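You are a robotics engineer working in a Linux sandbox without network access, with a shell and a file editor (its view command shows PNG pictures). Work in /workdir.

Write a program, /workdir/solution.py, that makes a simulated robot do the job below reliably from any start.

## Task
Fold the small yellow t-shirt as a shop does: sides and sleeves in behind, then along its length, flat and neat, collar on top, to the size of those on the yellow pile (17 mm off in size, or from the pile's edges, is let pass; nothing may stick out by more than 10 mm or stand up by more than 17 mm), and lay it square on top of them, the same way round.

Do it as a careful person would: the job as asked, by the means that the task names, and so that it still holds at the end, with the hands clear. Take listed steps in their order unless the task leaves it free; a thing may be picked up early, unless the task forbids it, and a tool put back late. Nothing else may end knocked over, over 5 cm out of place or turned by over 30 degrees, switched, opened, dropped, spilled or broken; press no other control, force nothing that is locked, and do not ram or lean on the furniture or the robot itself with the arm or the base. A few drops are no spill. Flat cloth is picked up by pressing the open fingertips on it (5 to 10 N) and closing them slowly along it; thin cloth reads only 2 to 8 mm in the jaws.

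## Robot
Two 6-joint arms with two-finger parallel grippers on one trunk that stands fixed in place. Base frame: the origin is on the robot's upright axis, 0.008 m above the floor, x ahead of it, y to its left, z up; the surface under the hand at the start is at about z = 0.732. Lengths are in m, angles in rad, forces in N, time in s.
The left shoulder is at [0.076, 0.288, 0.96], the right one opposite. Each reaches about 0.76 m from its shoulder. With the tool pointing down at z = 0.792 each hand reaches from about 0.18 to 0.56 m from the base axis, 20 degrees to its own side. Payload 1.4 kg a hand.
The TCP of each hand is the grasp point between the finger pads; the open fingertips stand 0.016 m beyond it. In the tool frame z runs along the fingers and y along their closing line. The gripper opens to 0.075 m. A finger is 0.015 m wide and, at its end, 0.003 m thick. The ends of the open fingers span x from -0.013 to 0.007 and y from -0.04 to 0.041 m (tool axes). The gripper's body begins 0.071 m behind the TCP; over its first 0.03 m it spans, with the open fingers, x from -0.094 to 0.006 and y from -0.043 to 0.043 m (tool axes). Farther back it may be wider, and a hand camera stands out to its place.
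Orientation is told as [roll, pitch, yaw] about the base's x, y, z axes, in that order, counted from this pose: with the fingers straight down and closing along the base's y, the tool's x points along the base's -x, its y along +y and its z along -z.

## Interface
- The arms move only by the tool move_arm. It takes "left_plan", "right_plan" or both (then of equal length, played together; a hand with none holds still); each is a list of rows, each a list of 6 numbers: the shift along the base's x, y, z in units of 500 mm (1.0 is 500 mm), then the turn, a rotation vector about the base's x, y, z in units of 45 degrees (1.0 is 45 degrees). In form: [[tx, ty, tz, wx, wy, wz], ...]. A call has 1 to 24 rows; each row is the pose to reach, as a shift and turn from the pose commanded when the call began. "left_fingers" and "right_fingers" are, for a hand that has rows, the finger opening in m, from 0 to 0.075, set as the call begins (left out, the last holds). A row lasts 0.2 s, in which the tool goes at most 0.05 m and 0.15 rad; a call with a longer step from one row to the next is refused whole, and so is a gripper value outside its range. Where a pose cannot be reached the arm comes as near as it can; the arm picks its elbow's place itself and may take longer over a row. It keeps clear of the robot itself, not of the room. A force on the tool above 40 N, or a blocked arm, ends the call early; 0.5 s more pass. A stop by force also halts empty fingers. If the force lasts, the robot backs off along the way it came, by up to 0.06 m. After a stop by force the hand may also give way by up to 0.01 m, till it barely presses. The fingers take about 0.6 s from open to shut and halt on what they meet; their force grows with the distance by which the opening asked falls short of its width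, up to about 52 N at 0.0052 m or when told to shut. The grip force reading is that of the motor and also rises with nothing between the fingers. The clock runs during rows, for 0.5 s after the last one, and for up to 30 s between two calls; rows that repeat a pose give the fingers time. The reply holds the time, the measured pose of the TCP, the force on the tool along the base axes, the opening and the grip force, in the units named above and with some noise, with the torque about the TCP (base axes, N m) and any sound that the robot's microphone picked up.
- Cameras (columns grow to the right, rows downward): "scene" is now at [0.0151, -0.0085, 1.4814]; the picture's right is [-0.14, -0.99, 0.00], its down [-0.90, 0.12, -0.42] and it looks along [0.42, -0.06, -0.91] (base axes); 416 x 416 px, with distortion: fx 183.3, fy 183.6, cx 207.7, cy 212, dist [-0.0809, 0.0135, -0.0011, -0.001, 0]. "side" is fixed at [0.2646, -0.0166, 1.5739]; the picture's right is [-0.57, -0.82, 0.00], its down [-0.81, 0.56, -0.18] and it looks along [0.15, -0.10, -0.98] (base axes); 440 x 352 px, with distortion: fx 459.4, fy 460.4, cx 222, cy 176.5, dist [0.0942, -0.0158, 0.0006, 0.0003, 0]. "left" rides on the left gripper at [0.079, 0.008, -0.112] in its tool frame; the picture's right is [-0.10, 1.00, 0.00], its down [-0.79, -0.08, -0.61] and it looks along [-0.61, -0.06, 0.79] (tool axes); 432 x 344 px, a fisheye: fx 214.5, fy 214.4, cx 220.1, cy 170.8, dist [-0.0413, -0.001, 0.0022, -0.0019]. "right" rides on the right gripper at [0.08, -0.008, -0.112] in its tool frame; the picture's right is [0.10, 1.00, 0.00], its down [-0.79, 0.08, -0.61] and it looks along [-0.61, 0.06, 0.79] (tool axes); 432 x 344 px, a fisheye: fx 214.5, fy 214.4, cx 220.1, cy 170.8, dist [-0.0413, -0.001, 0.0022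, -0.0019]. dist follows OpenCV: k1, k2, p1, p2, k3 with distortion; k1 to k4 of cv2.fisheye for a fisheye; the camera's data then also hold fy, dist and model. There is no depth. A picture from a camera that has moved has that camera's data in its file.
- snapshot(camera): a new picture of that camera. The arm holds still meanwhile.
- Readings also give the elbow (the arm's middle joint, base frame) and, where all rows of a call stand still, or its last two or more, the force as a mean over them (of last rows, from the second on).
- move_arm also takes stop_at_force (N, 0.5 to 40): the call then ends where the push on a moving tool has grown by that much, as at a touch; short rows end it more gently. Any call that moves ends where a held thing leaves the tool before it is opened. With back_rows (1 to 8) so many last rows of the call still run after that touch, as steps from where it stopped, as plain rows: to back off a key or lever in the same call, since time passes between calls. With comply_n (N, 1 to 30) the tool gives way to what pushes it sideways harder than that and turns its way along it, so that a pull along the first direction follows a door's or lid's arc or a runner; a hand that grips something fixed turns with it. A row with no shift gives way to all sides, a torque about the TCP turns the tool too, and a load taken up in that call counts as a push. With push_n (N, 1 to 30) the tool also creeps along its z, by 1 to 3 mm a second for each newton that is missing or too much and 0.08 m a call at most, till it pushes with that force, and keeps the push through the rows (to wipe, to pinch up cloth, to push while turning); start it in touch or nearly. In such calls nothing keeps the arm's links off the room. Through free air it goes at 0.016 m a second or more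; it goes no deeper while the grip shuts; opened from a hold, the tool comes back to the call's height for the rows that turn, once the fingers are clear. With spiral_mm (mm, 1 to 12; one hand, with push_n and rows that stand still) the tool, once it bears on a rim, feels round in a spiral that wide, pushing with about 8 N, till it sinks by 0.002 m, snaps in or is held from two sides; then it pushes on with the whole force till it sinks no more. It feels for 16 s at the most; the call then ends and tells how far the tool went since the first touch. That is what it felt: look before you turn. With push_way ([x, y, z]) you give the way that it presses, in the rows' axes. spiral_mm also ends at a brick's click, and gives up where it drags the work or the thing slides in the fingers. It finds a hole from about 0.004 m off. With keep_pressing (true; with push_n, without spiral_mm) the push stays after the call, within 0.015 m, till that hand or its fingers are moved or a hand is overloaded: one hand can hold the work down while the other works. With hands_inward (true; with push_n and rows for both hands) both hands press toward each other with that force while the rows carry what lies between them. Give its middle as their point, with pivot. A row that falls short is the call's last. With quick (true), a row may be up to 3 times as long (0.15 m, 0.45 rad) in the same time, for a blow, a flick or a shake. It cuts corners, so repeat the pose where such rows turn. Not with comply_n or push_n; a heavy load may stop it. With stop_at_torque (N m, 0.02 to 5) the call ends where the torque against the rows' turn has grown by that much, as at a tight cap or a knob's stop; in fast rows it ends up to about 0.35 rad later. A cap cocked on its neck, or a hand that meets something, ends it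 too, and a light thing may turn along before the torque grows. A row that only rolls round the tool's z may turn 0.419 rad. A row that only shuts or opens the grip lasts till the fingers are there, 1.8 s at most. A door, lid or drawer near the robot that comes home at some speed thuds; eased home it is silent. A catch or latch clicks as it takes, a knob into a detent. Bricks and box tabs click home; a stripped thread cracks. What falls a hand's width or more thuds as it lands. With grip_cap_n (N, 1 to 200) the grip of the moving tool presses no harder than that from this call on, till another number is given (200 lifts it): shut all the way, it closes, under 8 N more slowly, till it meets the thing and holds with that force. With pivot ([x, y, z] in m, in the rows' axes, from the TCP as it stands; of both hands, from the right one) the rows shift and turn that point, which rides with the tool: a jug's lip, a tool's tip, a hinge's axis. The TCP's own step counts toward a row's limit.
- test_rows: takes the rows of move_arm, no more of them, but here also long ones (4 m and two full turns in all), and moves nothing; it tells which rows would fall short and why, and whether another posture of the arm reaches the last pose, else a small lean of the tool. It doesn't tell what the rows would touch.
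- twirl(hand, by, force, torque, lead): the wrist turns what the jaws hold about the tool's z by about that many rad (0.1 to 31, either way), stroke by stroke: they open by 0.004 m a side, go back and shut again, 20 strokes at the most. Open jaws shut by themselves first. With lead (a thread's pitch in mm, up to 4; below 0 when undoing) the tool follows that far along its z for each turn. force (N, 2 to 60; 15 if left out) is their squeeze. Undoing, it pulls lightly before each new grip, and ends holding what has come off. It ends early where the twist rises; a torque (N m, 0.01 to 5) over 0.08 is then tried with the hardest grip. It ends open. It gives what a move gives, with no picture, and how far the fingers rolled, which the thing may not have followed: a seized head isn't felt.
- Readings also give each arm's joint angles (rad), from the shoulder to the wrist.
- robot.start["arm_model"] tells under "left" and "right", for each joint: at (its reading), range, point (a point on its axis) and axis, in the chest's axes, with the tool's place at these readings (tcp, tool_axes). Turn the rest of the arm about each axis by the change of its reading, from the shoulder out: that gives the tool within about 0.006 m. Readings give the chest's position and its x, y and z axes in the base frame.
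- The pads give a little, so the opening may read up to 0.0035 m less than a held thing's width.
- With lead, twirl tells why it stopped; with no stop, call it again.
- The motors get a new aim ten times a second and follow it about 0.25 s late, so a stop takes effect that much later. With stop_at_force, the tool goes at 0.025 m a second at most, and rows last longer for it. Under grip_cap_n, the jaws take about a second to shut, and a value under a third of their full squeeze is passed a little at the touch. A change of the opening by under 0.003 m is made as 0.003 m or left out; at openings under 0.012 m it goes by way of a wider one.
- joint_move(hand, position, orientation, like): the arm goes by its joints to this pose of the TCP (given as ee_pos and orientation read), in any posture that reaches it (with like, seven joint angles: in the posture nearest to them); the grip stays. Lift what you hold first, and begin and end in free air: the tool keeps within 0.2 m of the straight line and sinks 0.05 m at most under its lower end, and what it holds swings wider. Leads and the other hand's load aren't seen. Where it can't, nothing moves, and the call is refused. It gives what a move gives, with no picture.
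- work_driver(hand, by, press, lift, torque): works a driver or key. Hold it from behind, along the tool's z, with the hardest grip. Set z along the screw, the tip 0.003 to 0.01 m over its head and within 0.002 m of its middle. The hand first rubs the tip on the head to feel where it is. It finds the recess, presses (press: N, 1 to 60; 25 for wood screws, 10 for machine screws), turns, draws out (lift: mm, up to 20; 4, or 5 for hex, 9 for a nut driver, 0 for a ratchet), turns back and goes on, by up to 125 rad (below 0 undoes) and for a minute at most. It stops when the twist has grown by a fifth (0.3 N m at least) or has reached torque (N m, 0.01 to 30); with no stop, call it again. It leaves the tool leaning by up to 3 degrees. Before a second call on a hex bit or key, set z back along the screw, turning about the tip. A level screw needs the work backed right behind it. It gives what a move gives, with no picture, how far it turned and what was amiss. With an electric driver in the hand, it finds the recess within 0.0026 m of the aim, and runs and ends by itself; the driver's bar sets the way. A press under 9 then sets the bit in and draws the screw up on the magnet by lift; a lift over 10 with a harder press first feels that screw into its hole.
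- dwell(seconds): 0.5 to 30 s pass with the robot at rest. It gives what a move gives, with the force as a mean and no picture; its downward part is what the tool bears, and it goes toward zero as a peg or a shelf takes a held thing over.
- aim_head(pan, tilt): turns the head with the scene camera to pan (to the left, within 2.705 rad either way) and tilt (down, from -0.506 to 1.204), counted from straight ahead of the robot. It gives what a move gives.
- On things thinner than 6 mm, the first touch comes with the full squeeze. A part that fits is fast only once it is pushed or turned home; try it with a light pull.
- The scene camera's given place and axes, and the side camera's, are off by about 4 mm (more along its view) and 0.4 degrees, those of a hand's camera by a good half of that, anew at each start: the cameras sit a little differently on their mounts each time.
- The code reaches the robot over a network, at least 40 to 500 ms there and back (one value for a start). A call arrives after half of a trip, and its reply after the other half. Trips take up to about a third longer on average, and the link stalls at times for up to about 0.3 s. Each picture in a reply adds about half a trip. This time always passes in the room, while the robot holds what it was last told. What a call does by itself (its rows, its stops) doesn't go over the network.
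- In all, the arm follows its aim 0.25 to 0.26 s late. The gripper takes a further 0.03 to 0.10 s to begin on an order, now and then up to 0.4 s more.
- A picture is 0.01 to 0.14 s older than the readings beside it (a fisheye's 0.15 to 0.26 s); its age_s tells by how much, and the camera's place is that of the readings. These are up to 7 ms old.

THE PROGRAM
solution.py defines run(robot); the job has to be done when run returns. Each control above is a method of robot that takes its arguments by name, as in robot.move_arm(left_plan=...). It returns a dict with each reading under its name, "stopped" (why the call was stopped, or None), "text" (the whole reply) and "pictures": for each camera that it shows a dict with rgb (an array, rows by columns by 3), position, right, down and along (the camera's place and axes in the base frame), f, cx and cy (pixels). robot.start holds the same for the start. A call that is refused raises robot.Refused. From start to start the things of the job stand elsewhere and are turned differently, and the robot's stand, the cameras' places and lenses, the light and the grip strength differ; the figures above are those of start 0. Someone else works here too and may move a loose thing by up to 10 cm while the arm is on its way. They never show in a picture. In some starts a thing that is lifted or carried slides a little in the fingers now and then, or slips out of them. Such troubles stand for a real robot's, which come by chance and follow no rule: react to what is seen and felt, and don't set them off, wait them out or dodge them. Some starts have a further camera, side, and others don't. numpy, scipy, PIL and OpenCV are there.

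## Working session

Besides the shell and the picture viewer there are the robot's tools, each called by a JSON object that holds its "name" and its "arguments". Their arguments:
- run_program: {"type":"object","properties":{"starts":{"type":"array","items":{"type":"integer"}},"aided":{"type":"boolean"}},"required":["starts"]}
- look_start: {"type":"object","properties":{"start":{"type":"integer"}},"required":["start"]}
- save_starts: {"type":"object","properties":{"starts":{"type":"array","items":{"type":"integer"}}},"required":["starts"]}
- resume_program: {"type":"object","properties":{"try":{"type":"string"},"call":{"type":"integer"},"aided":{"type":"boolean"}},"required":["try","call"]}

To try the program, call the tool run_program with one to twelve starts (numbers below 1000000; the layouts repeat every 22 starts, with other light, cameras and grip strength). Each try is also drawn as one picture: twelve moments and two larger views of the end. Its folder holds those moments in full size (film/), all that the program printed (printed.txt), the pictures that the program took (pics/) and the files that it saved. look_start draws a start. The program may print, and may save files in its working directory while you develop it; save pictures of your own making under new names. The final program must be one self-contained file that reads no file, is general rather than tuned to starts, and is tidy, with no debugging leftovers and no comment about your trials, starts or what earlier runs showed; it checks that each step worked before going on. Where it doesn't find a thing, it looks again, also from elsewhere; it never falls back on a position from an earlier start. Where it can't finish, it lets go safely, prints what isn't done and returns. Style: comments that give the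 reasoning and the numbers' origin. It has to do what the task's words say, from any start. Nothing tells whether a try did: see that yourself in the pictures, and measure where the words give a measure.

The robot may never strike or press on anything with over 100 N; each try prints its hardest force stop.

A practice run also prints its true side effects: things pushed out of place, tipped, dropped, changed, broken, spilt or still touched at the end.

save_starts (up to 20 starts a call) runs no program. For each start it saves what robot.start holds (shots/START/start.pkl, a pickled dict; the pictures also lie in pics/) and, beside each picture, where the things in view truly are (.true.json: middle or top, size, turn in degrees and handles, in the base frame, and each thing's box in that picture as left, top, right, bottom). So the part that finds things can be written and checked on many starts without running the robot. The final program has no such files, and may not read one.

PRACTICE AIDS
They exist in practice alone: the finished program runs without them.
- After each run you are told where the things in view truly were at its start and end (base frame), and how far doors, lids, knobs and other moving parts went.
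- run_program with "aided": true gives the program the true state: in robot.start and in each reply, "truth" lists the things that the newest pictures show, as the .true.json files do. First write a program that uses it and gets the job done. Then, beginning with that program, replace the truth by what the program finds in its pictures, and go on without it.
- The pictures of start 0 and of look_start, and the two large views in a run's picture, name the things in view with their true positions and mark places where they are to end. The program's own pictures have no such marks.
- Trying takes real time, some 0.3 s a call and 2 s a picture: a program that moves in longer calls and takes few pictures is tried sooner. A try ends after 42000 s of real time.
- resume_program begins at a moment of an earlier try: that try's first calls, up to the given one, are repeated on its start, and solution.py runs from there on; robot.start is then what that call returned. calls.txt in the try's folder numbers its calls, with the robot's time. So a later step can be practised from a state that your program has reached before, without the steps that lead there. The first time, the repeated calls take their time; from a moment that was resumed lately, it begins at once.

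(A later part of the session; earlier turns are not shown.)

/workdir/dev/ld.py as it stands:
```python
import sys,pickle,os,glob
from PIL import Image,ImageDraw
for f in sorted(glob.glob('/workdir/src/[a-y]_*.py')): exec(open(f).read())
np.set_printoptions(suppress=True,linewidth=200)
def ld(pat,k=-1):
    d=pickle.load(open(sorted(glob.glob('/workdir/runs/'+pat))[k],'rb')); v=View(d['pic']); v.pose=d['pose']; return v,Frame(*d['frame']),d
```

```bash
cd /workdir && sed -n 1020,1504p solution.py
```

```text
                or distance(hand, shirt.at(0.34, -side * 0.035)) > CARRY_REACH):
            raise Trouble("a sleeve is out of reach")
        sleeve_pose(rig, hand, shirt, side, (0.32, 0.23), 0.008, 0, LEVEL)
        sleeve_pose(rig, hand, shirt, side, (0.335, -0.085), 0.016, 1, LOOSE)
        return hand

    return first_plan(check, by_nearness([0, side]))


def carry_cuff(rig, view, shirt, outline, side):
    """Carry one cuff low over the back, which rolls that whole side over. Returns the shirt's frame."""
    def pose(*where):
        return sleeve_pose(rig, hand, shirt, side, *where)

    # One fingertip comes down 4 mm beyond the cuff, so that the pinch takes both of the sleeve's layers.
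    hand, out, begun = sleeve_hand(rig, shirt, side), sleeve_end(view, shirt, side), 0.0
    grip = (CUFF[0], out) + (CUFF_OPENING / 2 - 0.004) * np.array([np.sin(SLEEVE_SLANT), -np.cos(SLEEVE_SLANT)])
    if out < TURNED_OVER:   # dropped on the way: both fingertips go on the sleeve, so as not to take the back with it
        grip, begun = (CUFF[0] + 0.01, out - 0.045), 0.55
    touch = pinch(rig, view, *[pose(grip, height, begun, give)
                               for height, give in ((0.07, FREE), (0.008, LEVEL), (0.02, LOOSE))], CUFF_OPENING)
    if touch is None:
        return shirt
    # The height of the touch corrects that of the carry; the second cuff has to clear the first.
    low = np.clip(touch[0], 0.0005, 0.0125) + (0.0115 if side < 0 else 0.0175)
    shirt = fit_outline(rig.look(), outline, shirt, CLOTH_EDGE)[0]      # closing the jaws draws the shirt along
    held = shirt.local(rig.tip(hand)[0])[:2] * [1, side]
    if begun:
        held[1] = 2 * (out + 0.006) - held[1]       # where that spot lay on the flat shirt
    arc = []
    for share in np.linspace(begun + 0.15, 1, 12):
        over = (1 - np.cos(np.pi * share)) / 2
        # A bow toward the hem keeps the side slack while it turns over; the pull at the end straightens it.
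        end = held + [np.interp(over, [0, 0.35, 0.65, 0.9], [0, -0.02, -0.01, 0.016]), 2 * (CREASE - held[1]) * over]
        arc.append(pose(end, low + 0.04 * np.sin(np.pi * share), share, LOOSE))
    if carry(rig, arc, step=0.045):
        before = np.inf
        for _ in range(TRIES):
            hem, chest = side_excess(rig.look(), shirt, side)
            if not 0.003 < max(hem, chest) < before - 0.002:    # a pull that gains nothing drags the whole shirt
                break
            before = max(hem, chest)
            # Taking the cuff farther across draws the edge in at the chest; toward the collar, at the hem.
            across = np.clip(1.2 * chest - 0.15 * hem, 0.0, 0.015)
            end = end + [np.clip(0.6 * hem + 0.25 * across, 0.0, 0.015), -across]
            carry(rig, [pose(end, low, 1, FREE)])
        outward = np.array([np.sin(CUFF_END_HEADING), -np.cos(CUFF_END_HEADING)])
        release(rig, lambda way, up: pose(end + way * outward, low + up, 1, LOOSE), 0.04)
        rig.go(pose(end, low + 0.08, 1, FREE), step=0.03)
        rig.park()
    else:
        let_go(rig, [hand])
    return shirt


def fold_side(rig, shirt, side):
    """Fold one side in, the right one first, until the picture shows it done. Returns the shirt's frame."""
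    def locate(view, span):
        places = [search(view, shape, shirt, CLOTH_EDGE, span) for shape in (before, after)]
        frame, share = max((fit_outline(view, outline, place, CLOTH_EDGE) for place in places), key=lambda fit: fit[1])
        if share < 0.2:
            raise Trouble("the shirt can't be made out")
        return frame, view

    def reach(place):
        for each in {side, 1}:
            sleeve_hand(rig, place, each)

    before, after, outline = (PATTERN, HALF_OPEN, PATTERN) if side < 0 else (HALF_OPEN, STRIP, LEFT_PART)
    for _ in range(TRIES):
        shirt, view = look_for(rig, shirt.at(0.23, 0.0), locate)
        if max(sleeve_end(view, shirt, side) - CREASE, *side_excess(view, shirt, side)) < SIDE_TOLERANCE:
            return shirt
        moved = bring_within_reach(rig, view, shirt, before, reach, 0.0)
        if side > 0:    # the edge that is folded already helps to follow the shirt, with the shape that it really has
            folded = view.trace(shirt, (0.41, -0.09), (0.01, -0.09), CLOTH_EDGE)[::6]
            outline = np.vstack([LEFT_PART, folded, folded[-1:] * [0, 1]])
        shirt = moved or carry_cuff(rig, view, shirt, outline, side)
    raise Trouble("a side could not be folded in")


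# ---------------------------------------------------------------------------
# Folding along the length
# ---------------------------------------------------------------------------

LENGTH = 0.228          # from the fold to the collar's points; drawing it onto the pile shortens it by 5 mm
LOWER_HALF = 0.169      # from the hem to the fold, which gives that length; the roll and the collar take the rest
SHOULDER_OPENING = 0.044
# The hands slant in from the sides, where there is room for them. Their heading goes from the first to the second
# of these: the arms need the one to reach the shoulders and the other to keep clear of their beam at the hem.
SHOULDER_HEADINGS = (0.9, 1.9)
# Where the shoulders are let go, from the hem's middle. Being drawn onto the pile will shift the upper half
# by a centimetre on the lower one, so it is laid off by that much the other way.
SHOULDER_GOAL = np.array([-0.023, -0.009])
HELD_UP = 0.07          # higher than this, the folded sleeves would drop out
ARCH = 0.05


def find_strip(view, guess, span):
    """The shirt with both sides folded in, in a frame that puts its neck where the pattern has it."""
    strip = Piece(view, search(view, STRIP, guess, 0.008, span), 0.0, 0.445, 0.008)
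    neck = strip.far[abs(strip.far[:, 1]) < 0.022, 0]
    if len(neck) < 3:
        raise Trouble("the collar can't be made out")
    strip = Piece(view, strip.frame.moved(np.median(neck) - NECK - 0.001, 0.0), 0.0, 0.445, 0.008)
    return strip


def find_hem(view, guess):
    """The frame of the strip's lower half, which lies flat while the shoulders are held up."""
    sides = [view.trace(guess, *[(0.015, side * 0.088), (0.2, side * 0.088)][::side], 0.008) for side in (1, -1)]
    frame = guess
    if min(map(len, sides)) > 20:
        slope, offset = np.mean([fit_line(*edge.T) for edge in sides], axis=0)
        frame = guess.moved(0.0, offset, np.arctan(slope))
    hem = view.trace(frame, (0.0, -0.07), (0.0, 0.07), 0.005)
    if len(hem) > 8:
        frame = frame.moved(np.median(hem[:, 0]), 0.0)
    return frame


def shoulder_poses(rig, middle, v, heights, share, give):
    """Both hands' poses, v to either side of a frame's origin, when this share of their way is done."""
    heading = np.interp(share, (0.0, 0.5), SHOULDER_HEADINGS)
    return {hand: rig.ease(hand, middle.at(0.0, SIDE[hand] * v, height),
                           (middle.yaw - SIDE[hand] * heading, 0.65, 0.0), give)
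            for hand, height in zip(HANDS, heights + np.zeros(2))}


def shoulder_arc(rig, start, goal, v, low):
    """From where the shoulders are held up, in a flat arch to where they are let go."""
    arc, (u, aside, _) = [], goal.local(start.origin)
    for share in np.linspace(0, 1, 12):
        over = (1 - np.cos(np.pi * share)) / 2
        askew = max(0.0, 1 - 2 * over)          # halfway, the hands are in line with the lower half
        middle = goal.moved(u * (1 - over), askew * aside, askew * (start.yaw - goal.yaw))
        height = HELD_UP * (1 - share) + low * share + ARCH * np.sin(np.pi * share)
        arc.append(shoulder_poses(rig, middle, v, height, 0.1 + 0.9 * over, FREE if share < 0.5 else LOOSE))
    return arc


def carry_shoulders(rig, strip):
    """Lay the upper half back over the lower one, which brings the front up.

    Returns the folded shirt's frame, or None if the strip still lies open.
    """
    # The far fingertips come down on the shoulder seams, 2 cm in from the sides.
    frame, v = strip.frame, strip.widths[1] / 2 - 0.021
    seam = np.interp([v, -v], *strip.far[::-1, ::-1].T).clip(0.41, 0.436).mean()
    grip = frame.moved(seam - SHOULDER_OPENING / 2 * np.sin(SHOULDER_HEADINGS[0]), 0.0)
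    touch = pinch(rig, strip.view, shoulder_poses(rig, grip, v + 0.02, 0.07, 0, FREE),
                  shoulder_poses(rig, grip, v, 0.012, 0, LEVEL), shoulder_poses(rig, grip, v, 0.025, 0.05, LOOSE),
                  SHOULDER_OPENING)
    if touch is None:
        return None
    low = 0.023 + touch.clip(0.003, 0.011)
    # A pull straightens the strip, and brings its hem onto the table, into sight and away from the beam.
    us = np.arange(-0.05, 0.12, 0.005)
    beside = frame.at(us[:, None], [-0.11, 0.11])
    hidden = ((strip.view.classes(beside) == 0) | (beside[..., 0] < BEAM_HALF[0] + 0.075)).any(1)
    pull = np.clip(max(us[hidden], default=-0.1) + 0.03, 0.01, 0.08)
    pull, lift = first_plan(lambda way: (way, [
        shoulder_poses(rig, grip.moved(way * s, 0.0), v, HELD_UP * (0.4 + 0.6 * s), 0.1 * s, FREE)
        for s in (0.3, 0.6, 1.0)]), pull - np.array([0.0, 0.01, 0.02]))
    # Lifting also draws the hem along, by 0.4 of the height.
    held, frame, slack = grip.moved(pull, 0.0), frame.moved(pull + 0.4 * HELD_UP, 0.0), 0.0
    while carry(rig, lift, step=0.04):
        frame = find_hem(rig.look(), frame)
        goal = frame.moved(*SHOULDER_GOAL).moved(slack, 0.0)
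        arc = shoulder_arc(rig, held, goal, v, low)
        if not carry(rig, arc[1:], **SWIFT):
            done = rig.progress(arc)
            if done < 9 and any(holding(rig, [hand]) for hand in HANDS):
                rig.follow(arc[done::-1])       # the hand that still holds takes the upper half back
                break
            rig.follow(arc[done:])
        fold = rig.look().trace(frame, (LOWER_HALF, 0.06), (LOWER_HALF, -0.06), 0.02, 0.06)[:, 0]
        excess = LOWER_HALF - np.median(fold) if len(fold) > 8 else 0.0
        if excess > 0.012 and not slack and holding(rig, HANDS):
            print("The upper half came out too long; laying it over again.")
            lift, slack = arc[-2::-1], 2 * excess
            continue
        outward = np.array([-np.sin(SHOULDER_HEADINGS[1]), -np.cos(SHOULDER_HEADINGS[1])])
        release(rig, lambda way, up: shoulder_poses(rig, goal.moved(way * outward[0], 0.0), v + way * outward[1],
                                                    low + up, 1, LOOSE), 0.03)
        rig.go(shoulder_poses(rig, goal.moved(0.04, 0.0), v + 0.03, 0.13, 1, FREE), step=0.03)
        rig.park()
        return frame.moved(LOWER_HALF - LENGTH / 2, 0.0, np.pi)
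    rig.go(shoulder_poses(rig, held, v, low, 0.1, FREE))
    let_go(rig, HANDS)
    return None


def fold_length(rig, frame):
    def reach(place):
        if max(distance(hand, place.at(0.422, 0.07 * SIDE[hand])) for hand in HANDS) > PRESS_REACH:
            raise Trouble("a shoulder is out of reach")
        if place.origin[0] < BEAM_HALF[0] + 0.013:
            raise Trouble("the hem lies under the arms' beam")
        shoulder_poses(rig, place.moved(0.422, 0.0), 0.07, 0.012, 0, LEVEL)

    for _ in range(TRIES):
        strip = look_for(rig, frame.at(0.23, 0.0), lambda view, span: find_strip(view, frame, span))
        frame = bring_within_reach(rig, strip.view, strip.frame, STRIP, reach, 0.02)
        if frame is None:
            frame, packet = strip.frame, carry_shoulders(rig, strip)
            if packet:
                return packet
    raise Trouble("the shoulders could not be laid over")


# ---------------------------------------------------------------------------
# Laying the folded shirt on the pile
# ---------------------------------------------------------------------------

# Only the right hand reaches the pile, and a shirt that hangs from one hand comes unfolded. So the hand takes
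# the right corner of the fold, which holds all layers, and draws the packet up over the pile's far left corner.
PACKET = FOLDED * [1.02, 1.04]
PRINT_HEIGHT = 0.025    # the packet's thickness at its print
DIAGONAL = 0.73         # from the held corner to the packet's centre of weight, counted from its u axis
# Drawn by a corner, the packet follows like a trailer whose axle lies on that diagonal,
# this far behind the packet's middle and behind the fingers.
AXLE, DRAWBAR = 0.1, 0.21
# Straight along the diagonal it would hook over the pile's corner like a cap, and take the top shirt along.
SLANT = 0.4
SIDESLIP = 0.005        # climbing the pile, it slips toward that corner by about so much
# Cloth pulled round the pile's edge grips it like a rope on a capstan. So the fingers start high, and come down
# by this slope to the packet's own thickness over the pile.
DRAW_SLOPE, DRAW_HEIGHT = 0.3, 0.02
CORNER_OPENING = 0.055
# The jaws close along the diagonal. They lean so that one fingertip meets the table as the other meets the packet.
CORNER_HEADING, CORNER_LEAN = -0.8, 0.25
CORNER_GIVE = np.array([0.2, 0.75, 0.1])        # at this pinch only the pitch may be far off
INWARD = np.array([-np.sin(CORNER_HEADING), np.cos(CORNER_HEADING)])
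# The upper half, with the print, creeps toward the fingers and to their right, ahead of the packet's outline.
CREEP = np.array([0.0085, 0.0015])
TOLERANCE = 0.017       # from the task


def find_print(view, guess, span=0.07):
    """The print on the shirt's front: a frame at its round emblem, with u pointing away from the words under it."""
    grid = np.stack(np.meshgrid(*[0.0015 * np.arange(-100, 101)] * 2, indexing="ij"), -1)
    ink, radius = view.classes(guess.at(grid[..., 0], grid[..., 1])) < 1, np.linalg.norm(grid, axis=-1)
    # The emblem is a disc of 32 mm radius with bare cloth round it; the words lie 45 to 70 mm from its middle.
    disc, rim = radius[69:-69, 69:-69] < 0.033, abs(radius[69:-69, 69:-69] - 0.041) < 0.005
    score = cv2.filter2D(np.float32(ink), -1, disc / disc.sum() - 1.5 * rim / rim.sum()) * (radius < span)
    if score.max() < 0.25:
        return None
    middle, spots = grid.reshape(-1, 2)[score.argmax()], grid[ink]
    for _ in range(2):
        middle = spots[np.linalg.norm(spots - middle, axis=1) < 0.04].mean(0)
    away = np.sum(middle - spots[abs(np.linalg.norm(spots - middle, axis=1) - 0.056) < 0.013], axis=0)
    return guess.moved(*middle, np.arctan2(away[1], away[0]))


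def triangulate_print(views, guess):
    """Where the emblem is, by these pictures' lines of sight (the first one's if they don't meet), or None."""
    rows, sums = [0.2 * UP[None]], [0.2 * guess.origin[2:]]     # the guessed height counts a little too
    for view in views:
        emblem = find_print(view, guess)
        if emblem:
            sight = unit(emblem.origin - view.pose[0])
            rows.append(np.eye(3) - np.outer(sight, sight))
            sums.append(rows[-1] @ emblem.origin)
    if len(rows) == 1:
        return None
    rows, sums = np.vstack(rows), np.concatenate(sums)
    point = np.linalg.lstsq(rows, sums, rcond=None)[0]
    return point if np.linalg.norm(rows @ point - sums) < 0.007 else triangulate_print(views[:1], guess)


def measure_packet(view, guess):
    """The packet as seen from above, in a frame at its middle, with its size and its emblem's place."""
    emblem = find_print(view, guess.moved(0, 0, w=PRINT_HEIGHT))
    if emblem is None:
        raise Trouble("the folded shirt does not show its front")
    if np.cos(emblem.yaw - guess.yaw) < 0:
        guess = guess.moved(0.0, 0.0, np.pi)
    packet = Piece(view, search(view, PACKET, guess, 0.012, 0.06), -LENGTH / 2, LENGTH / 2, 0.02)
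    if min(len(packet.near), len(packet.far)) < 8:
        raise Trouble("the folded shirt's ends can't be made out")
    near, far = np.median(packet.near[:, 0]), np.sort(packet.far[:, 0])[-2]
    packet = Piece(view, packet.frame.moved((near + far) / 2, 0.0), (near - far) / 2, (far - near) / 2, 0.02)
    packet.length, packet.emblem = far - near, packet.frame.local(emblem.origin)[:2]
    packet.size = np.array([packet.length, packet.widths.mean()])
    return packet


def locate_packet(view, guess, span):
    frame, share = fit_outline(view, PACKET, search(view, PACKET, guess, 0.012, span), 0.012, (5, 4))
    if share < 0.3:
        raise Trouble("the folded shirt can't be made out")
    return frame, view


def starting_place(rig, view):
    """Where the packet is drawn from: 4 cm off the pile, at as little slant as reach and free table allow."""
    def check(slant):
        spot = rig.pile.moved(0.0, 0.0, DIAGONAL).moved(AXLE, 0.0, slant).at(0.2, 0.0)
        place = Frame(*spot[:2], rig.cal.table, rig.pile.yaw + slant)
        if (min(distance(hand, spot) for hand in HANDS) > SLIDE_REACH - 0.012
                or beyond(place.at(*outline_points(1.23 * PACKET)[0].T)) > 0.004):
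            raise Trouble("there is no room beside the pile")
        return place

    beyond = overhang_gauge(view, rig.cal.table)
    return first_plan(check, np.append(np.arange(SLANT, 1.1, 0.05), 0.0))


def plan_slide(rig, start, goal):
    """One hand presses on the packet's middle and takes it to the goal, or part of the way there."""
    def plan(option):
        turn, end, hand = option
        way = [Frame(*(start.origin + s * (end - start.origin)), start.yaw + s * turn) for s in np.linspace(0, 1, 12)]
        if min(pile_distance(rig, frame, PACKET) for frame in way[1:]) < min(0.012, pile_distance(rig, start, PACKET)):
            raise Trouble("the pile is in the way")
        far = max(way[0], way[-1], key=lambda frame: distance(hand, frame.origin))
        if distance(hand, far.origin) > SLIDE_REACH:
            raise Trouble("the folded shirt is out of reach")
        # Far out, the hand has to slant along the arm, and to press on the near side of the middle.
        heading = bearing(hand, far.origin) - far.yaw
        u, v = min(0.0, PRESS_REACH + 0.01 - distance(hand, far.origin)) * np.array([np.cos(heading), np.sin(heading)])
        if abs(turn) > 0.6:     # a wide turn needs the wrist's roll in both directions
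            heading = bearing(hand, (start.origin + end) / 2) - start.yaw - turn / 2
        return plan_shove(rig, start, way[-1], {hand: (u, v, heading, 0.0)})

    turn = wrap(goal.yaw - start.yaw)
    aside = goal.origin + 0.1 * rig.pile.axes[:, 1]     # from here the way to the goal is free of the pile
    ends = [goal.origin] + [start.origin + share * (aside - start.origin) for share in (1.0, 0.7, 0.5, 0.3, 0.0)]
    return first_plan(plan, [(turn * part, end, hand) for part in (1.0, 0.5) for end in ends for hand in HANDS[::-1]])


def bring_beside_pile(rig, frame):
    """Turn and slide the packet to its starting place, and measure both it and the pile afresh."""
    for _ in range(2 * TRIES):
        frame, view = look_for(rig, frame.origin, lambda view, span: locate_packet(view, frame, span))
        goal = starting_place(rig, view)
        if (np.linalg.norm(frame.origin - goal.origin) < 0.03 and abs(wrap(frame.yaw - goal.yaw)) < 0.12
                and pile_distance(rig, frame, PACKET) > 0.018):
            find_pile(rig)
            packet = measure_packet(look_from_above(rig, frame), frame)
            if abs(packet.size - np.ptp(PACKET, axis=0)).max() > TOLERANCE + 0.005:     # measured to about 5 mm
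                raise Trouble("the folded shirt has not come out at the pile's size")
            if np.cos(packet.frame.yaw - goal.yaw) > 0.9:       # the outline alone doesn't tell collar from fold
                return packet
            frame = packet.frame
        else:
            frame = shove(rig, view, plan_slide(rig, frame, goal))
    raise Trouble("the folded shirt could not be brought beside the pile")


def corner_pose(rig, corner, height, give=LOOSE):
    """The right hand's pose at the origin of a frame that is turned like the packet."""
    angles = corner.yaw + CORNER_HEADING, 0.0, CORNER_LEAN
    return {"right": rig.ease("right", corner.at(0.0, 0.0, height), angles, give)}


def draw_onto_pile(rig, corner, grip, emblem):
    """Draw the held packet home, steering by its print. grip and emblem are places (u, v) on the packet.

    Returns the corner's last frame, and whether the packet has arrived.
    """
    def place(hitch, turn):
        return track.moved(*hitch, turn - DIAGONAL)

    def drawbar(turn):
        return np.array([np.cos(turn), np.sin(turn)])

    # In the track's frame the packet comes in along +u; hitch is the fingers' place and home their goal.
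    track = rig.pile.moved(0.0, 0.0, DIAGONAL)
    home, target = (track.local(rig.pile.at(*spot))[:2] for spot in (grip, emblem))
    hitch, turn = track.local(corner.origin)[:2], wrap(corner.yaw - rig.pile.yaw)
    axle = hitch - home + DRAWBAR * (drawbar(turn) - drawbar(0.0))
    if np.linalg.norm(axle) > 0.13:
        # Up over the pile's edge, and straight for the axle's goal until the print lies on top.
        start, turn = hitch, np.arctan2(axle[1] - SIDESLIP, axle[0])
        hitch = home + [DRAWBAR, SIDESLIP] + (0.115 - DRAWBAR) * drawbar(turn)
        path = [corner_pose(rig, place(start + share * (hitch - start), turn), height)
                for share, height in ((0.1, 0.024), (0.3, 0.044), (0.8, 0.055), (1.0, DRAW_HEIGHT + 0.1 * DRAW_SLOPE))]
    else:
        path = [corner_pose(rig, place(hitch, turn), DRAW_HEIGHT)]
    for _ in range(2 * TRIES):
        if not carry(rig, path, step=0.017):
            return place(track.local(rig.tip("right")[0])[:2], turn), False
        guess = place(hitch, turn).moved(*(emblem - grip), w=PRINT_HEIGHT)
        seen = triangulate_print([rig.look("right"), rig.look()], guess)
        # Unseen, the print is taken to follow the fingers; the pinch has gathered 15 mm of the cloth between them.
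        middle = (track.local(guess.origin) - [0.015, 0, 0] if seen is None else track.local(seen))[:2] - target
        askew = np.arcsin(np.clip((middle[1] - hitch[1] + home[1]) / (target[0] - home[0]), -0.9, 0.9))
        along, aside = middle + CREEP + AXLE * (drawbar(askew) - drawbar(0.0))
        if along < 0.004 and abs(askew) < 0.025:
            break
        # The axle is led to its line 15 mm before the goal; the rest of the way goes to swinging the packet square.
        step = np.clip(along - 0.012 if along > 0.02 else along, 0.0, 0.028)
        turn = np.clip(np.arctan2(aside, max(along - 0.015, 0.042)), -0.8, 0.8) * (along > 0.02)
        swung = hitch + DRAWBAR * (drawbar(askew) - drawbar(turn)) - 0.3 * step * drawbar(turn)
        hitch = swung - 0.7 * step * drawbar(turn)
        height = DRAW_HEIGHT + DRAW_SLOPE * max(along - step, 0.0)
        path = [corner_pose(rig, place(spot, turn), height) for spot in (swung, hitch)]
    return place(hitch, turn), True


def lay_on_pile(rig, frame):
    packet = None
    rig.face(rig.pile.at(0.1, 0.2))
    for _ in range(TRIES):
        if packet is None:
            packet = bring_beside_pile(rig, frame)
            # The outer fingertip comes down 6 mm beyond the corner, which is rounded by 3 percent.
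            grip = (-0.97 * np.array([packet.length, packet.widths[0]]) / 2
                    + INWARD * (CORNER_OPENING / 2 * np.cos(CORNER_LEAN) - 0.006))
            corner = packet.frame.moved(*grip)
        poses = [corner_pose(rig, corner, *step) for step in ((0.09, LOOSE), (0.016, CORNER_GIVE), (0.03, LOOSE))]
        # Under 2.5 mm, the jaws hold only the upper half.
        if pinch(rig, rig.look(), *poses, CORNER_OPENING, 0.0025) is not None:
            corner, arrived = draw_onto_pile(rig, corner, grip, packet.emblem)
            if arrived:
                release(rig, lambda way, up: corner_pose(rig, corner.moved(*(-way * INWARD)), DRAW_HEIGHT + up),
                        way=0.03, opening=0.03)
            let_go(rig, ["right"])
            if arrived or np.linalg.norm(rig.pile.local(corner.origin)[:2] - grip) < 0.02:
                return
        frame = Frame(*corner.at(*-grip)[:2], rig.cal.table, corner.yaw)
        if np.linalg.norm(rig.pile.local(frame.origin)[:2]) > 0.19:     # still on the table: begin again
            packet = None
        else:
            emblem = find_print(look_from_above(rig, corner), corner.moved(*(packet.emblem - grip), w=0.015))
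            if emblem:
                corner = Frame(*emblem.origin[:2], rig.pile.origin[2], corner.yaw).moved(*(grip - packet.emblem))
    raise Trouble("the folded shirt could not be held by its corner")


def pat_flat(rig):
    """Press once near each corner: the pinches and the fold's ends leave puffs there of up to 6 mm."""
    def pose(spot, height, give):
        return {"right": rig.ease("right", rig.pile.at(*spot, height), (rig.pile.yaw, 0.0, 0.0), give)}

    # With the jaws 5 cm apart, the fingertips stay 25 mm from the edges, which could curl up and catch on them.
    for spot in ((-0.083, -0.04), (-0.083, 0.04), (0.067, 0.04), (0.067, -0.04)):
        over, down = pose(spot, 0.08, LOOSE), pose(spot, 0.018, LEVEL)
        rig.travel(over, fingers=0.05)
        if not rig.go(down):
            rig.stay(down, 4, **SHOVE)
        rise(rig, over)
    rig.park()


def inspect(rig):
    """Measure the shirt on the pile against the task's tolerance, and say how it lies."""
    packet = measure_packet(look_from_above(rig, rig.pile), rig.pile)
    size, wanted = packet.size, np.ptp(FOLDED, axis=0)
    corners = np.array([[1, 1], [1, -1], [-1, -1], [-1, 1]]) / 2
    off = abs(rig.pile.local(packet.frame.at(*(corners * size).T))[:, :2] - corners * wanted).max()
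    print(f"The shirt measures {1e3 * size[1]:.0f} x {1e3 * size[0]:.0f} mm, those of the pile "
          f"{1e3 * wanted[1]:.0f} x {1e3 * wanted[0]:.0f} mm; its edges are within {1e3 * off:.0f} mm of theirs.")
    if max(off, *abs(size - wanted)) > TOLERANCE:
        raise Trouble("its size or its place is farther off than is let pass")


# ---------------------------------------------------------------------------
# The job
# ---------------------------------------------------------------------------

def run(robot):
    rig = Rig(robot)
    to_do = ["folding the sides in", "folding along the length", "laying the shirt square on the pile"]
    try:
        rig.park()
        shirt = calibrate(rig)
        find_pile(rig)
        for side in (-1, 1):
            shirt = fold_side(rig, shirt, side)
        to_do.pop(0)
        packet = fold_length(rig, shirt)
        to_do.pop(0)
        lay_on_pile(rig, packet)
        pat_flat(rig)
        inspect(rig)
        print("Done.")
    except Exception as why:        # whatever has gone wrong, the hands must not be left on the cloth
        print(f"Not done: {', '.join(to_do)} ({why}).")
        try:
            let_go(rig, HANDS)
        except (Trouble, robot.Refused) as why:
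            print(f"The hands could not be taken clear ({why}).")
```

```bash
cd /workdir && rm -rf src_057 && cp -r src src_057 && cp solution.py solution_057.py && echo $((2200%22))
```

```text
0
```

{"name": "run_program", "arguments": {"starts": [2200,2201,2202,2203,2204,2205,2206,2207,2208,2209,2210]}}

```text
start 2200: the program ran to its end; ended at 348 s after 202 calls; force stops 0; side effects: none; picture: runs/057_start2200/film.png
truly, at the start (base frame, m): small yellow t-shirt middle [0.489, -0.038, 0.743], its own corners (two of the hem, then the upper outer ends) [[0.285, -0.237, 0.742], [0.235, 0.092, 0.743], [0.564, 0.229, 0.743], [0.641, -0.27, 0.743]], the middle of its top edge [0.689, -0.007, 0.742], 100% lying open; folded yellow t-shirt middle [0.349, -0.512, 0.772], turned -117.0 degrees; folded yellow t-shirt middle [0.358, -0.51, 0.75], turned -119.0 degrees
truly, at the end (base frame, m): small yellow t-shirt middle [0.341, -0.518, 0.794], its own corners (two of the hem, then the upper outer ends) [[0.425, -0.526, 0.787], [0.379, -0.591, 0.787], [0.383, -0.495, 0.794], [0.366, -0.575, 0.799]], the middle of its top edge [0.444, -0.571, 0.783], 28% lying open; folded yellow t-shirt middle [0.349, -0.512, 0.772], turned -117.0 degrees; folded yellow t-shirt middle [0.358, -0.51, 0.75], turned -119.0 degrees
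The shirt measures 188 x 218 mm, those of the pile 181 x 218 mm; its edges are within 15 mm of theirs.
Done.

start 2201: the program ran to its end; ended at 435 s after 213 calls; force stops 0; side effects: none; picture: runs/057_start2201/film.png
truly, at the start (base frame, m): small yellow t-shirt middle [0.501, 0.154, 0.736], its own corners (two of the hem, then the upper outer ends) [[0.296, -0.044, 0.735], [0.248, 0.285, 0.736], [0.578, 0.42, 0.736], [0.651, -0.079, 0.736]], the middle of its top edge [0.702, 0.183, 0.735], 100% lying open; folded yellow t-shirt middle [0.5, -0.231, 0.765], turned -101.0 degrees; folded yellow t-shirt middle [0.508, -0.226, 0.744], turned -104.0 degrees
truly, at the end (base frame, m): small yellow t-shirt middle [0.487, -0.222, 0.788], its own corners (two of the hem, then the upper outer ends) [[0.579, -0.224, 0.782], [0.556, -0.274, 0.78], [0.482, -0.217, 0.781], [0.518, -0.276, 0.792]], the middle of its top edge [0.594, -0.244, 0.778], 27% lying open
The shirt measures 177 x 215 mm, those of the pile 181 x 218 mm; its edges are within 11 mm of theirs.
Done.

start 2202: the program ran to its end; ended at 304 s after 200 calls; force stops 0; side effects: none; picture: runs/057_start2202/film.png
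truly, at the start (base frame, m): small yellow t-shirt middle [0.496, 0.045, 0.734], its own corners (two of the hem, then the upper outer ends) [[0.252, -0.105, 0.733], [0.276, 0.227, 0.734], [0.628, 0.288, 0.734], [0.592, -0.215, 0.734]], the middle of its top edge [0.698, 0.03, 0.733], 100% lying open; folded yellow t-shirt middle [0.414, -0.427, 0.763], turned -99.0 degrees; folded yellow t-shirt middle [0.424, -0.427, 0.741], turned -101.0 degrees
truly, at the end (base frame, m): small yellow t-shirt middle [0.405, -0.428, 0.785], its own corners (two of the hem, then the upper outer ends) [[0.481, -0.423, 0.78], [0.475, -0.458, 0.78], [0.448, -0.392, 0.782], [0.456, -0.477, 0.79]], the middle of its top edge [0.524, -0.452, 0.775], 29% lying open; folded yellow t-shirt middle [0.414, -0.427, 0.763], turned -99.0 degrees; folded yellow t-shirt middle [0.424, -0.427, 0.741], turned -101.0 degrees
The shirt measures 183 x 229 mm, those of the pile 181 x 218 mm; its edges are within 8 mm of theirs.
Done.

start 2203: the program ran to its end; ended at 319 s after 191 calls; force stops 0; side effects: none; picture: runs/057_start2203/film.png
truly, at the start (base frame, m): small yellow t-shirt middle [0.476, 0.031, 0.747], its own corners (two of the hem, then the upper outer ends) [[0.241, -0.131, 0.747], [0.247, 0.202, 0.747], [0.595, 0.281, 0.748], [0.586, -0.223, 0.748]], the middle of its top edge [0.678, 0.028, 0.747], 100% lying open; folded yellow t-shirt middle [0.375, -0.425, 0.776], turned -81.0 degrees; folded yellow t-shirt middle [0.386, -0.413, 0.755], turned -83.0 degrees
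truly, at the end (base frame, m): small yellow t-shirt middle [0.369, -0.431, 0.799], its own corners (two of the hem, then the upper outer ends) [[0.452, -0.403, 0.794], [0.453, -0.468, 0.793], [0.365, -0.431, 0.792], [0.418, -0.462, 0.803]], the middle of its top edge [0.482, -0.413, 0.788], 27% lying open; folded yellow t-shirt middle [0.375, -0.425, 0.776], turned -81.0 degrees; folded yellow t-shirt middle [0.386, -0.413, 0.755], turned -83.0 degrees
The shirt measures 185 x 217 mm, those of the pile 181 x 218 mm; its edges are within 9 mm of theirs.
Done.

start 2204: the program ran to its end; ended at 286 s after 182 calls; force stops 0; side effects: none; picture: runs/057_start2204/film.png
truly, at the start (base frame, m): small yellow t-shirt middle [0.431, -0.02, 0.747], its own corners (two of the hem, then the upper outer ends) [[0.196, -0.182, 0.746], [0.203, 0.151, 0.747], [0.55, 0.229, 0.747], [0.54, -0.275, 0.747]], the middle of its top edge [0.634, -0.025, 0.746], 100% lying open; folded yellow t-shirt middle [0.369, -0.49, 0.776], turned -87.0 degrees; folded yellow t-shirt middle [0.381, -0.483, 0.755], turned -90.0 degrees
truly, at the end (base frame, m): small yellow t-shirt middle [0.357, -0.493, 0.798], its own corners (two of the hem, then the upper outer ends) [[0.425, -0.462, 0.791], [0.426, -0.528, 0.791], [0.392, -0.443, 0.797], [0.419, -0.525, 0.804]], the middle of its top edge [0.477, -0.493, 0.788], 28% lying open; folded yellow t-shirt middle [0.369, -0.491, 0.776], turned -87.0 degrees; folded yellow t-shirt middle [0.381, -0.483, 0.755], turned -90.0 degrees
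The shirt measures 182 x 225 mm, those of the pile 181 x 218 mm; its edges are within 6 mm of theirs.
Done.

start 2205: the program ran to its end; ended at 326 s after 179 calls; force stops 0; side effects: none; picture: runs/057_start2205/film.png
truly, at the start (base frame, m): small yellow t-shirt middle [0.449, -0.039, 0.732], its own corners (two of the hem, then the upper outer ends) [[0.208, -0.193, 0.732], [0.226, 0.139, 0.732], [0.576, 0.207, 0.733], [0.55, -0.297, 0.733]], the middle of its top edge [0.651, -0.05, 0.732], 100% lying open; folded yellow t-shirt middle [0.436, -0.503, 0.761], turned -74.0 degrees; folded yellow t-shirt middle [0.446, -0.493, 0.74], turned -77.0 degrees
truly, at the end (base frame, m): small yellow t-shirt middle [0.429, -0.509, 0.784], its own corners (two of the hem, then the upper outer ends) [[0.494, -0.439, 0.777], [0.521, -0.524, 0.778], [0.42, -0.531, 0.779], [0.485, -0.516, 0.788]], the middle of its top edge [0.536, -0.478, 0.774], 28% lying open; folded yellow t-shirt middle [0.436, -0.504, 0.761], turned -74.0 degrees; folded yellow t-shirt middle [0.446, -0.493, 0.74], turned -77.0 degrees
The shirt measures 190 x 215 mm, those of the pile 181 x 218 mm; its edges are within 11 mm of theirs.
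Done.

start 2206: the program ran to its end; ended at 348 s after 212 calls; force stops 0; side effects: none; picture: runs/057_start2206/film.png
truly, at the start (base frame, m): small yellow t-shirt middle [0.57, 0.146, 0.749], its own corners (two of the hem, then the upper outer ends) [[0.367, -0.055, 0.748], [0.315, 0.274, 0.749], [0.643, 0.413, 0.749], [0.722, -0.085, 0.749]], the middle of its top edge [0.77, 0.178, 0.748], 100% lying open; folded yellow t-shirt middle [0.572, -0.308, 0.778], turned -70.0 degrees; folded yellow t-shirt middle [0.581, -0.294, 0.756], turned -72.0 degrees
truly, at the end (base frame, m): small yellow t-shirt middle [0.556, -0.311, 0.8], its own corners (two of the hem, then the upper outer ends) [[0.618, -0.242, 0.794], [0.64, -0.332, 0.793], [0.558, -0.284, 0.793], [0.614, -0.325, 0.802]], the middle of its top edge [0.667, -0.275, 0.79], 29% lying open
The shirt measures 188 x 221 mm, those of the pile 181 x 218 mm; its edges are within 7 mm of theirs.
Done.

start 2207: the program ran to its end; ended at 340 s after 193 calls; force stops 0; side effects: none; picture: runs/057_start2207/film.png
truly, at the start (base frame, m): small yellow t-shirt middle [0.46, 0.137, 0.744], its own corners (two of the hem, then the upper outer ends) [[0.234, -0.038, 0.744], [0.221, 0.295, 0.744], [0.564, 0.394, 0.745], [0.584, -0.11, 0.745]], the middle of its top edge [0.662, 0.145, 0.744], 100% lying open; folded yellow t-shirt middle [0.431, -0.325, 0.773], turned -55.0 degrees; folded yellow t-shirt middle [0.437, -0.315, 0.752], turned -57.0 degrees
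truly, at the end (base frame, m): small yellow t-shirt middle [0.43, -0.333, 0.795], its own corners (two of the hem, then the upper outer ends) [[0.482, -0.264, 0.789], [0.51, -0.312, 0.789], [0.43, -0.307, 0.788], [0.493, -0.329, 0.804]], the middle of its top edge [0.526, -0.273, 0.785], 28% lying open
The shirt measures 188 x 218 mm, those of the pile 181 x 218 mm; its edges are within 14 mm of theirs.
Done.

start 2208: the program ran to its end; ended at 301 s after 180 calls; force stops 0; side effects: none; picture: runs/057_start2208/film.png
truly, at the start (base frame, m): small yellow t-shirt middle [0.475, 0.029, 0.733], its own corners (two of the hem, then the upper outer ends) [[0.229, -0.115, 0.732], [0.26, 0.217, 0.733], [0.612, 0.27, 0.734], [0.566, -0.232, 0.733]], the middle of its top edge [0.677, 0.011, 0.732], 100% lying open; folded yellow t-shirt middle [0.346, -0.423, 0.762], turned -86.0 degrees; folded yellow t-shirt middle [0.358, -0.412, 0.74], turned -88.0 degrees
truly, at the end (base frame, m): small yellow t-shirt middle [0.34, -0.429, 0.785], its own corners (two of the hem, then the upper outer ends) [[0.424, -0.407, 0.779], [0.418, -0.472, 0.777], [0.339, -0.442, 0.777], [0.384, -0.47, 0.792]], the middle of its top edge [0.452, -0.42, 0.774], 27% lying open; folded yellow t-shirt middle [0.345, -0.423, 0.762], turned -86.0 degrees; folded yellow t-shirt middle [0.358, -0.412, 0.74], turned -88.0 degrees
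The shirt measures 184 x 219 mm, those of the pile 181 x 218 mm; its edges are within 11 mm of theirs.
Done.

start 2209: the program ran to its end; ended at 340 s after 179 calls; force stops 0; side effects: none; picture: runs/057_start2209/film.png
truly, at the start (base frame, m): small yellow t-shirt middle [0.408, 0.053, 0.747], its own corners (two of the hem, then the upper outer ends) [[0.171, -0.105, 0.747], [0.183, 0.227, 0.747], [0.532, 0.301, 0.748], [0.513, -0.203, 0.748]], the middle of its top edge [0.611, 0.045, 0.747], 100% lying open; folded yellow t-shirt middle [0.388, -0.402, 0.776], turned -98.0 degrees; folded yellow t-shirt middle [0.398, -0.404, 0.755], turned -101.0 degrees
truly, at the end (base frame, m): small yellow t-shirt middle [0.383, -0.399, 0.799], its own corners (two of the hem, then the upper outer ends) [[0.472, -0.367, 0.792], [0.453, -0.457, 0.792], [0.368, -0.406, 0.792], [0.426, -0.442, 0.811]], the middle of its top edge [0.493, -0.419, 0.788], 28% lying open; folded yellow t-shirt middle [0.388, -0.402, 0.776], turned -98.0 degrees; folded yellow t-shirt middle [0.398, -0.404, 0.755], turned -101.0 degrees
The shirt measures 186 x 213 mm, those of the pile 181 x 218 mm; its edges are within 7 mm of theirs.
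Done.

start 2210: the program ran to its end; ended at 431 s after 207 calls; force stops 0; side effects: none; picture: runs/057_start2210/film.png
truly, at the start (base frame, m): small yellow t-shirt middle [0.538, 0.174, 0.738], its own corners (two of the hem, then the upper outer ends) [[0.399, -0.075, 0.737], [0.258, 0.227, 0.737], [0.535, 0.451, 0.738], [0.749, -0.007, 0.738]], the middle of its top edge [0.722, 0.259, 0.737], 100% lying open; folded yellow t-shirt middle [0.432, -0.294, 0.766], turned -81.0 degrees; folded yellow t-shirt middle [0.441, -0.29, 0.745], turned -83.0 degrees
truly, at the end (base frame, m): small yellow t-shirt middle [0.431, -0.304, 0.789], its own corners (two of the hem, then the upper outer ends) [[0.511, -0.301, 0.786], [0.5, -0.354, 0.782], [0.459, -0.259, 0.786], [0.486, -0.312, 0.788]], the middle of its top edge [0.552, -0.293, 0.774], 30% lying open
The shirt measures 193 x 221 mm, those of the pile 181 x 218 mm; its edges are within 19 mm of theirs.
Not done: laying the shirt square on the pile (its size or its place is farther off than is let pass).
```

```bash
cd /workdir && cat dev/fin.py && ls runs/057_start2210 runs/057_start2210/pics | head -120 && python3 dev/fin.py 057
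```

```text
"""fin.py RUN: the last hand picture of each start, straightened, from the pics folder"""
exec(open('/workdir/dev/ld.py').read())
import json
def pic(f):
    d=json.load(open(f[:-3]+'json')); d['rgb']=np.array(Image.open(f).convert('RGB')); return d
if __name__=='__main__':
    ims=[]
    for d in sorted(glob.glob(f'/workdir/runs/{sys.argv[1]}_start*'),key=lambda s:int(s.split('start')[1])):
        f=sorted(glob.glob(d+'/pics/*right.png'))[-1]; a=np.array(Image.open(f).convert('RGB'))[:200,100:340]
        a=cv2.resize(np.ascontiguousarray(np.rot90(a)),None,fx=1.5,fy=1.5,interpolation=2); a=(a*(205/np.percentile(a[...,0],90))).clip(0,255).astype(np.uint8)
        cv2.putText(a,d.split('start')[1],(3,14),0,0.5,(255,0,255)); ims.append(a)
    ims+=[ims[0]*0]*(-len(ims)%6)
    Image.fromarray(np.vstack([np.hstack(ims[k:k+6]) for k in range(0,len(ims),6)])).save('/tmp/a.png')
runs/057_start2210:
calls.txt
film
film.png
pics
printed.txt
solution.py

runs/057_start2210/pics:
000_left.json
000_left.png
000_right.json
000_right.png
000_scene.json
000_scene.png
000_side.json
000_side.png
004_scene.json
004_scene.png
006_scene.json
006_scene.png
008_scene.json
008_scene.png
010_scene.json
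010_scene.png
012_left.json
012_left.png
015_left.json
015_left.png
017_left.json
017_left.png
020_left.json
020_left.png
022_left.json
022_left.png
025_left.json
025_left.png
027_left.json
027_left.png
030_left.json
030_left.png
034_right.json
034_right.png
036_right.json
036_right.png
039_right.json
039_right.png
041_right.json
041_right.png
044_right.json
044_right.png
046_right.json
046_right.png
049_right.json
049_right.png
051_right.json
051_right.png
054_scene.json
054_scene.png
056_scene.json
056_scene.png
058_right.json
058_right.png
062_scene.json
062_scene.png
068_scene.json
068_scene.png
077_scene.json
077_scene.png
079_scene.json
079_scene.png
085_scene.json
085_scene.png
087_scene.json
087_scene.png
093_scene.json
093_scene.png
094_scene.json
094_scene.png
096_scene.json
096_scene.png
101_scene.json
101_scene.png
103_scene.json
103_scene.png
109_scene.json
109_scene.png
110_scene.json
110_scene.png
115_scene.json
115_scene.png
122_scene.json
122_scene.png
126_scene.json
126_scene.png
134_scene.json
134_scene.png
137_scene.json
137_scene.png
144_scene.json
144_scene.png
146_scene.json
146_scene.png
154_scene.json
154_scene.png
158_scene.json
158_scene.png
167_scene.json
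167_scene.png
169_scene.json
169_scene.png
171_right.json
171_right.png
177_right.json
177_right.png
180_scene.json
180_scene.png
182_scene.json
182_scene.png
188_right.json
```

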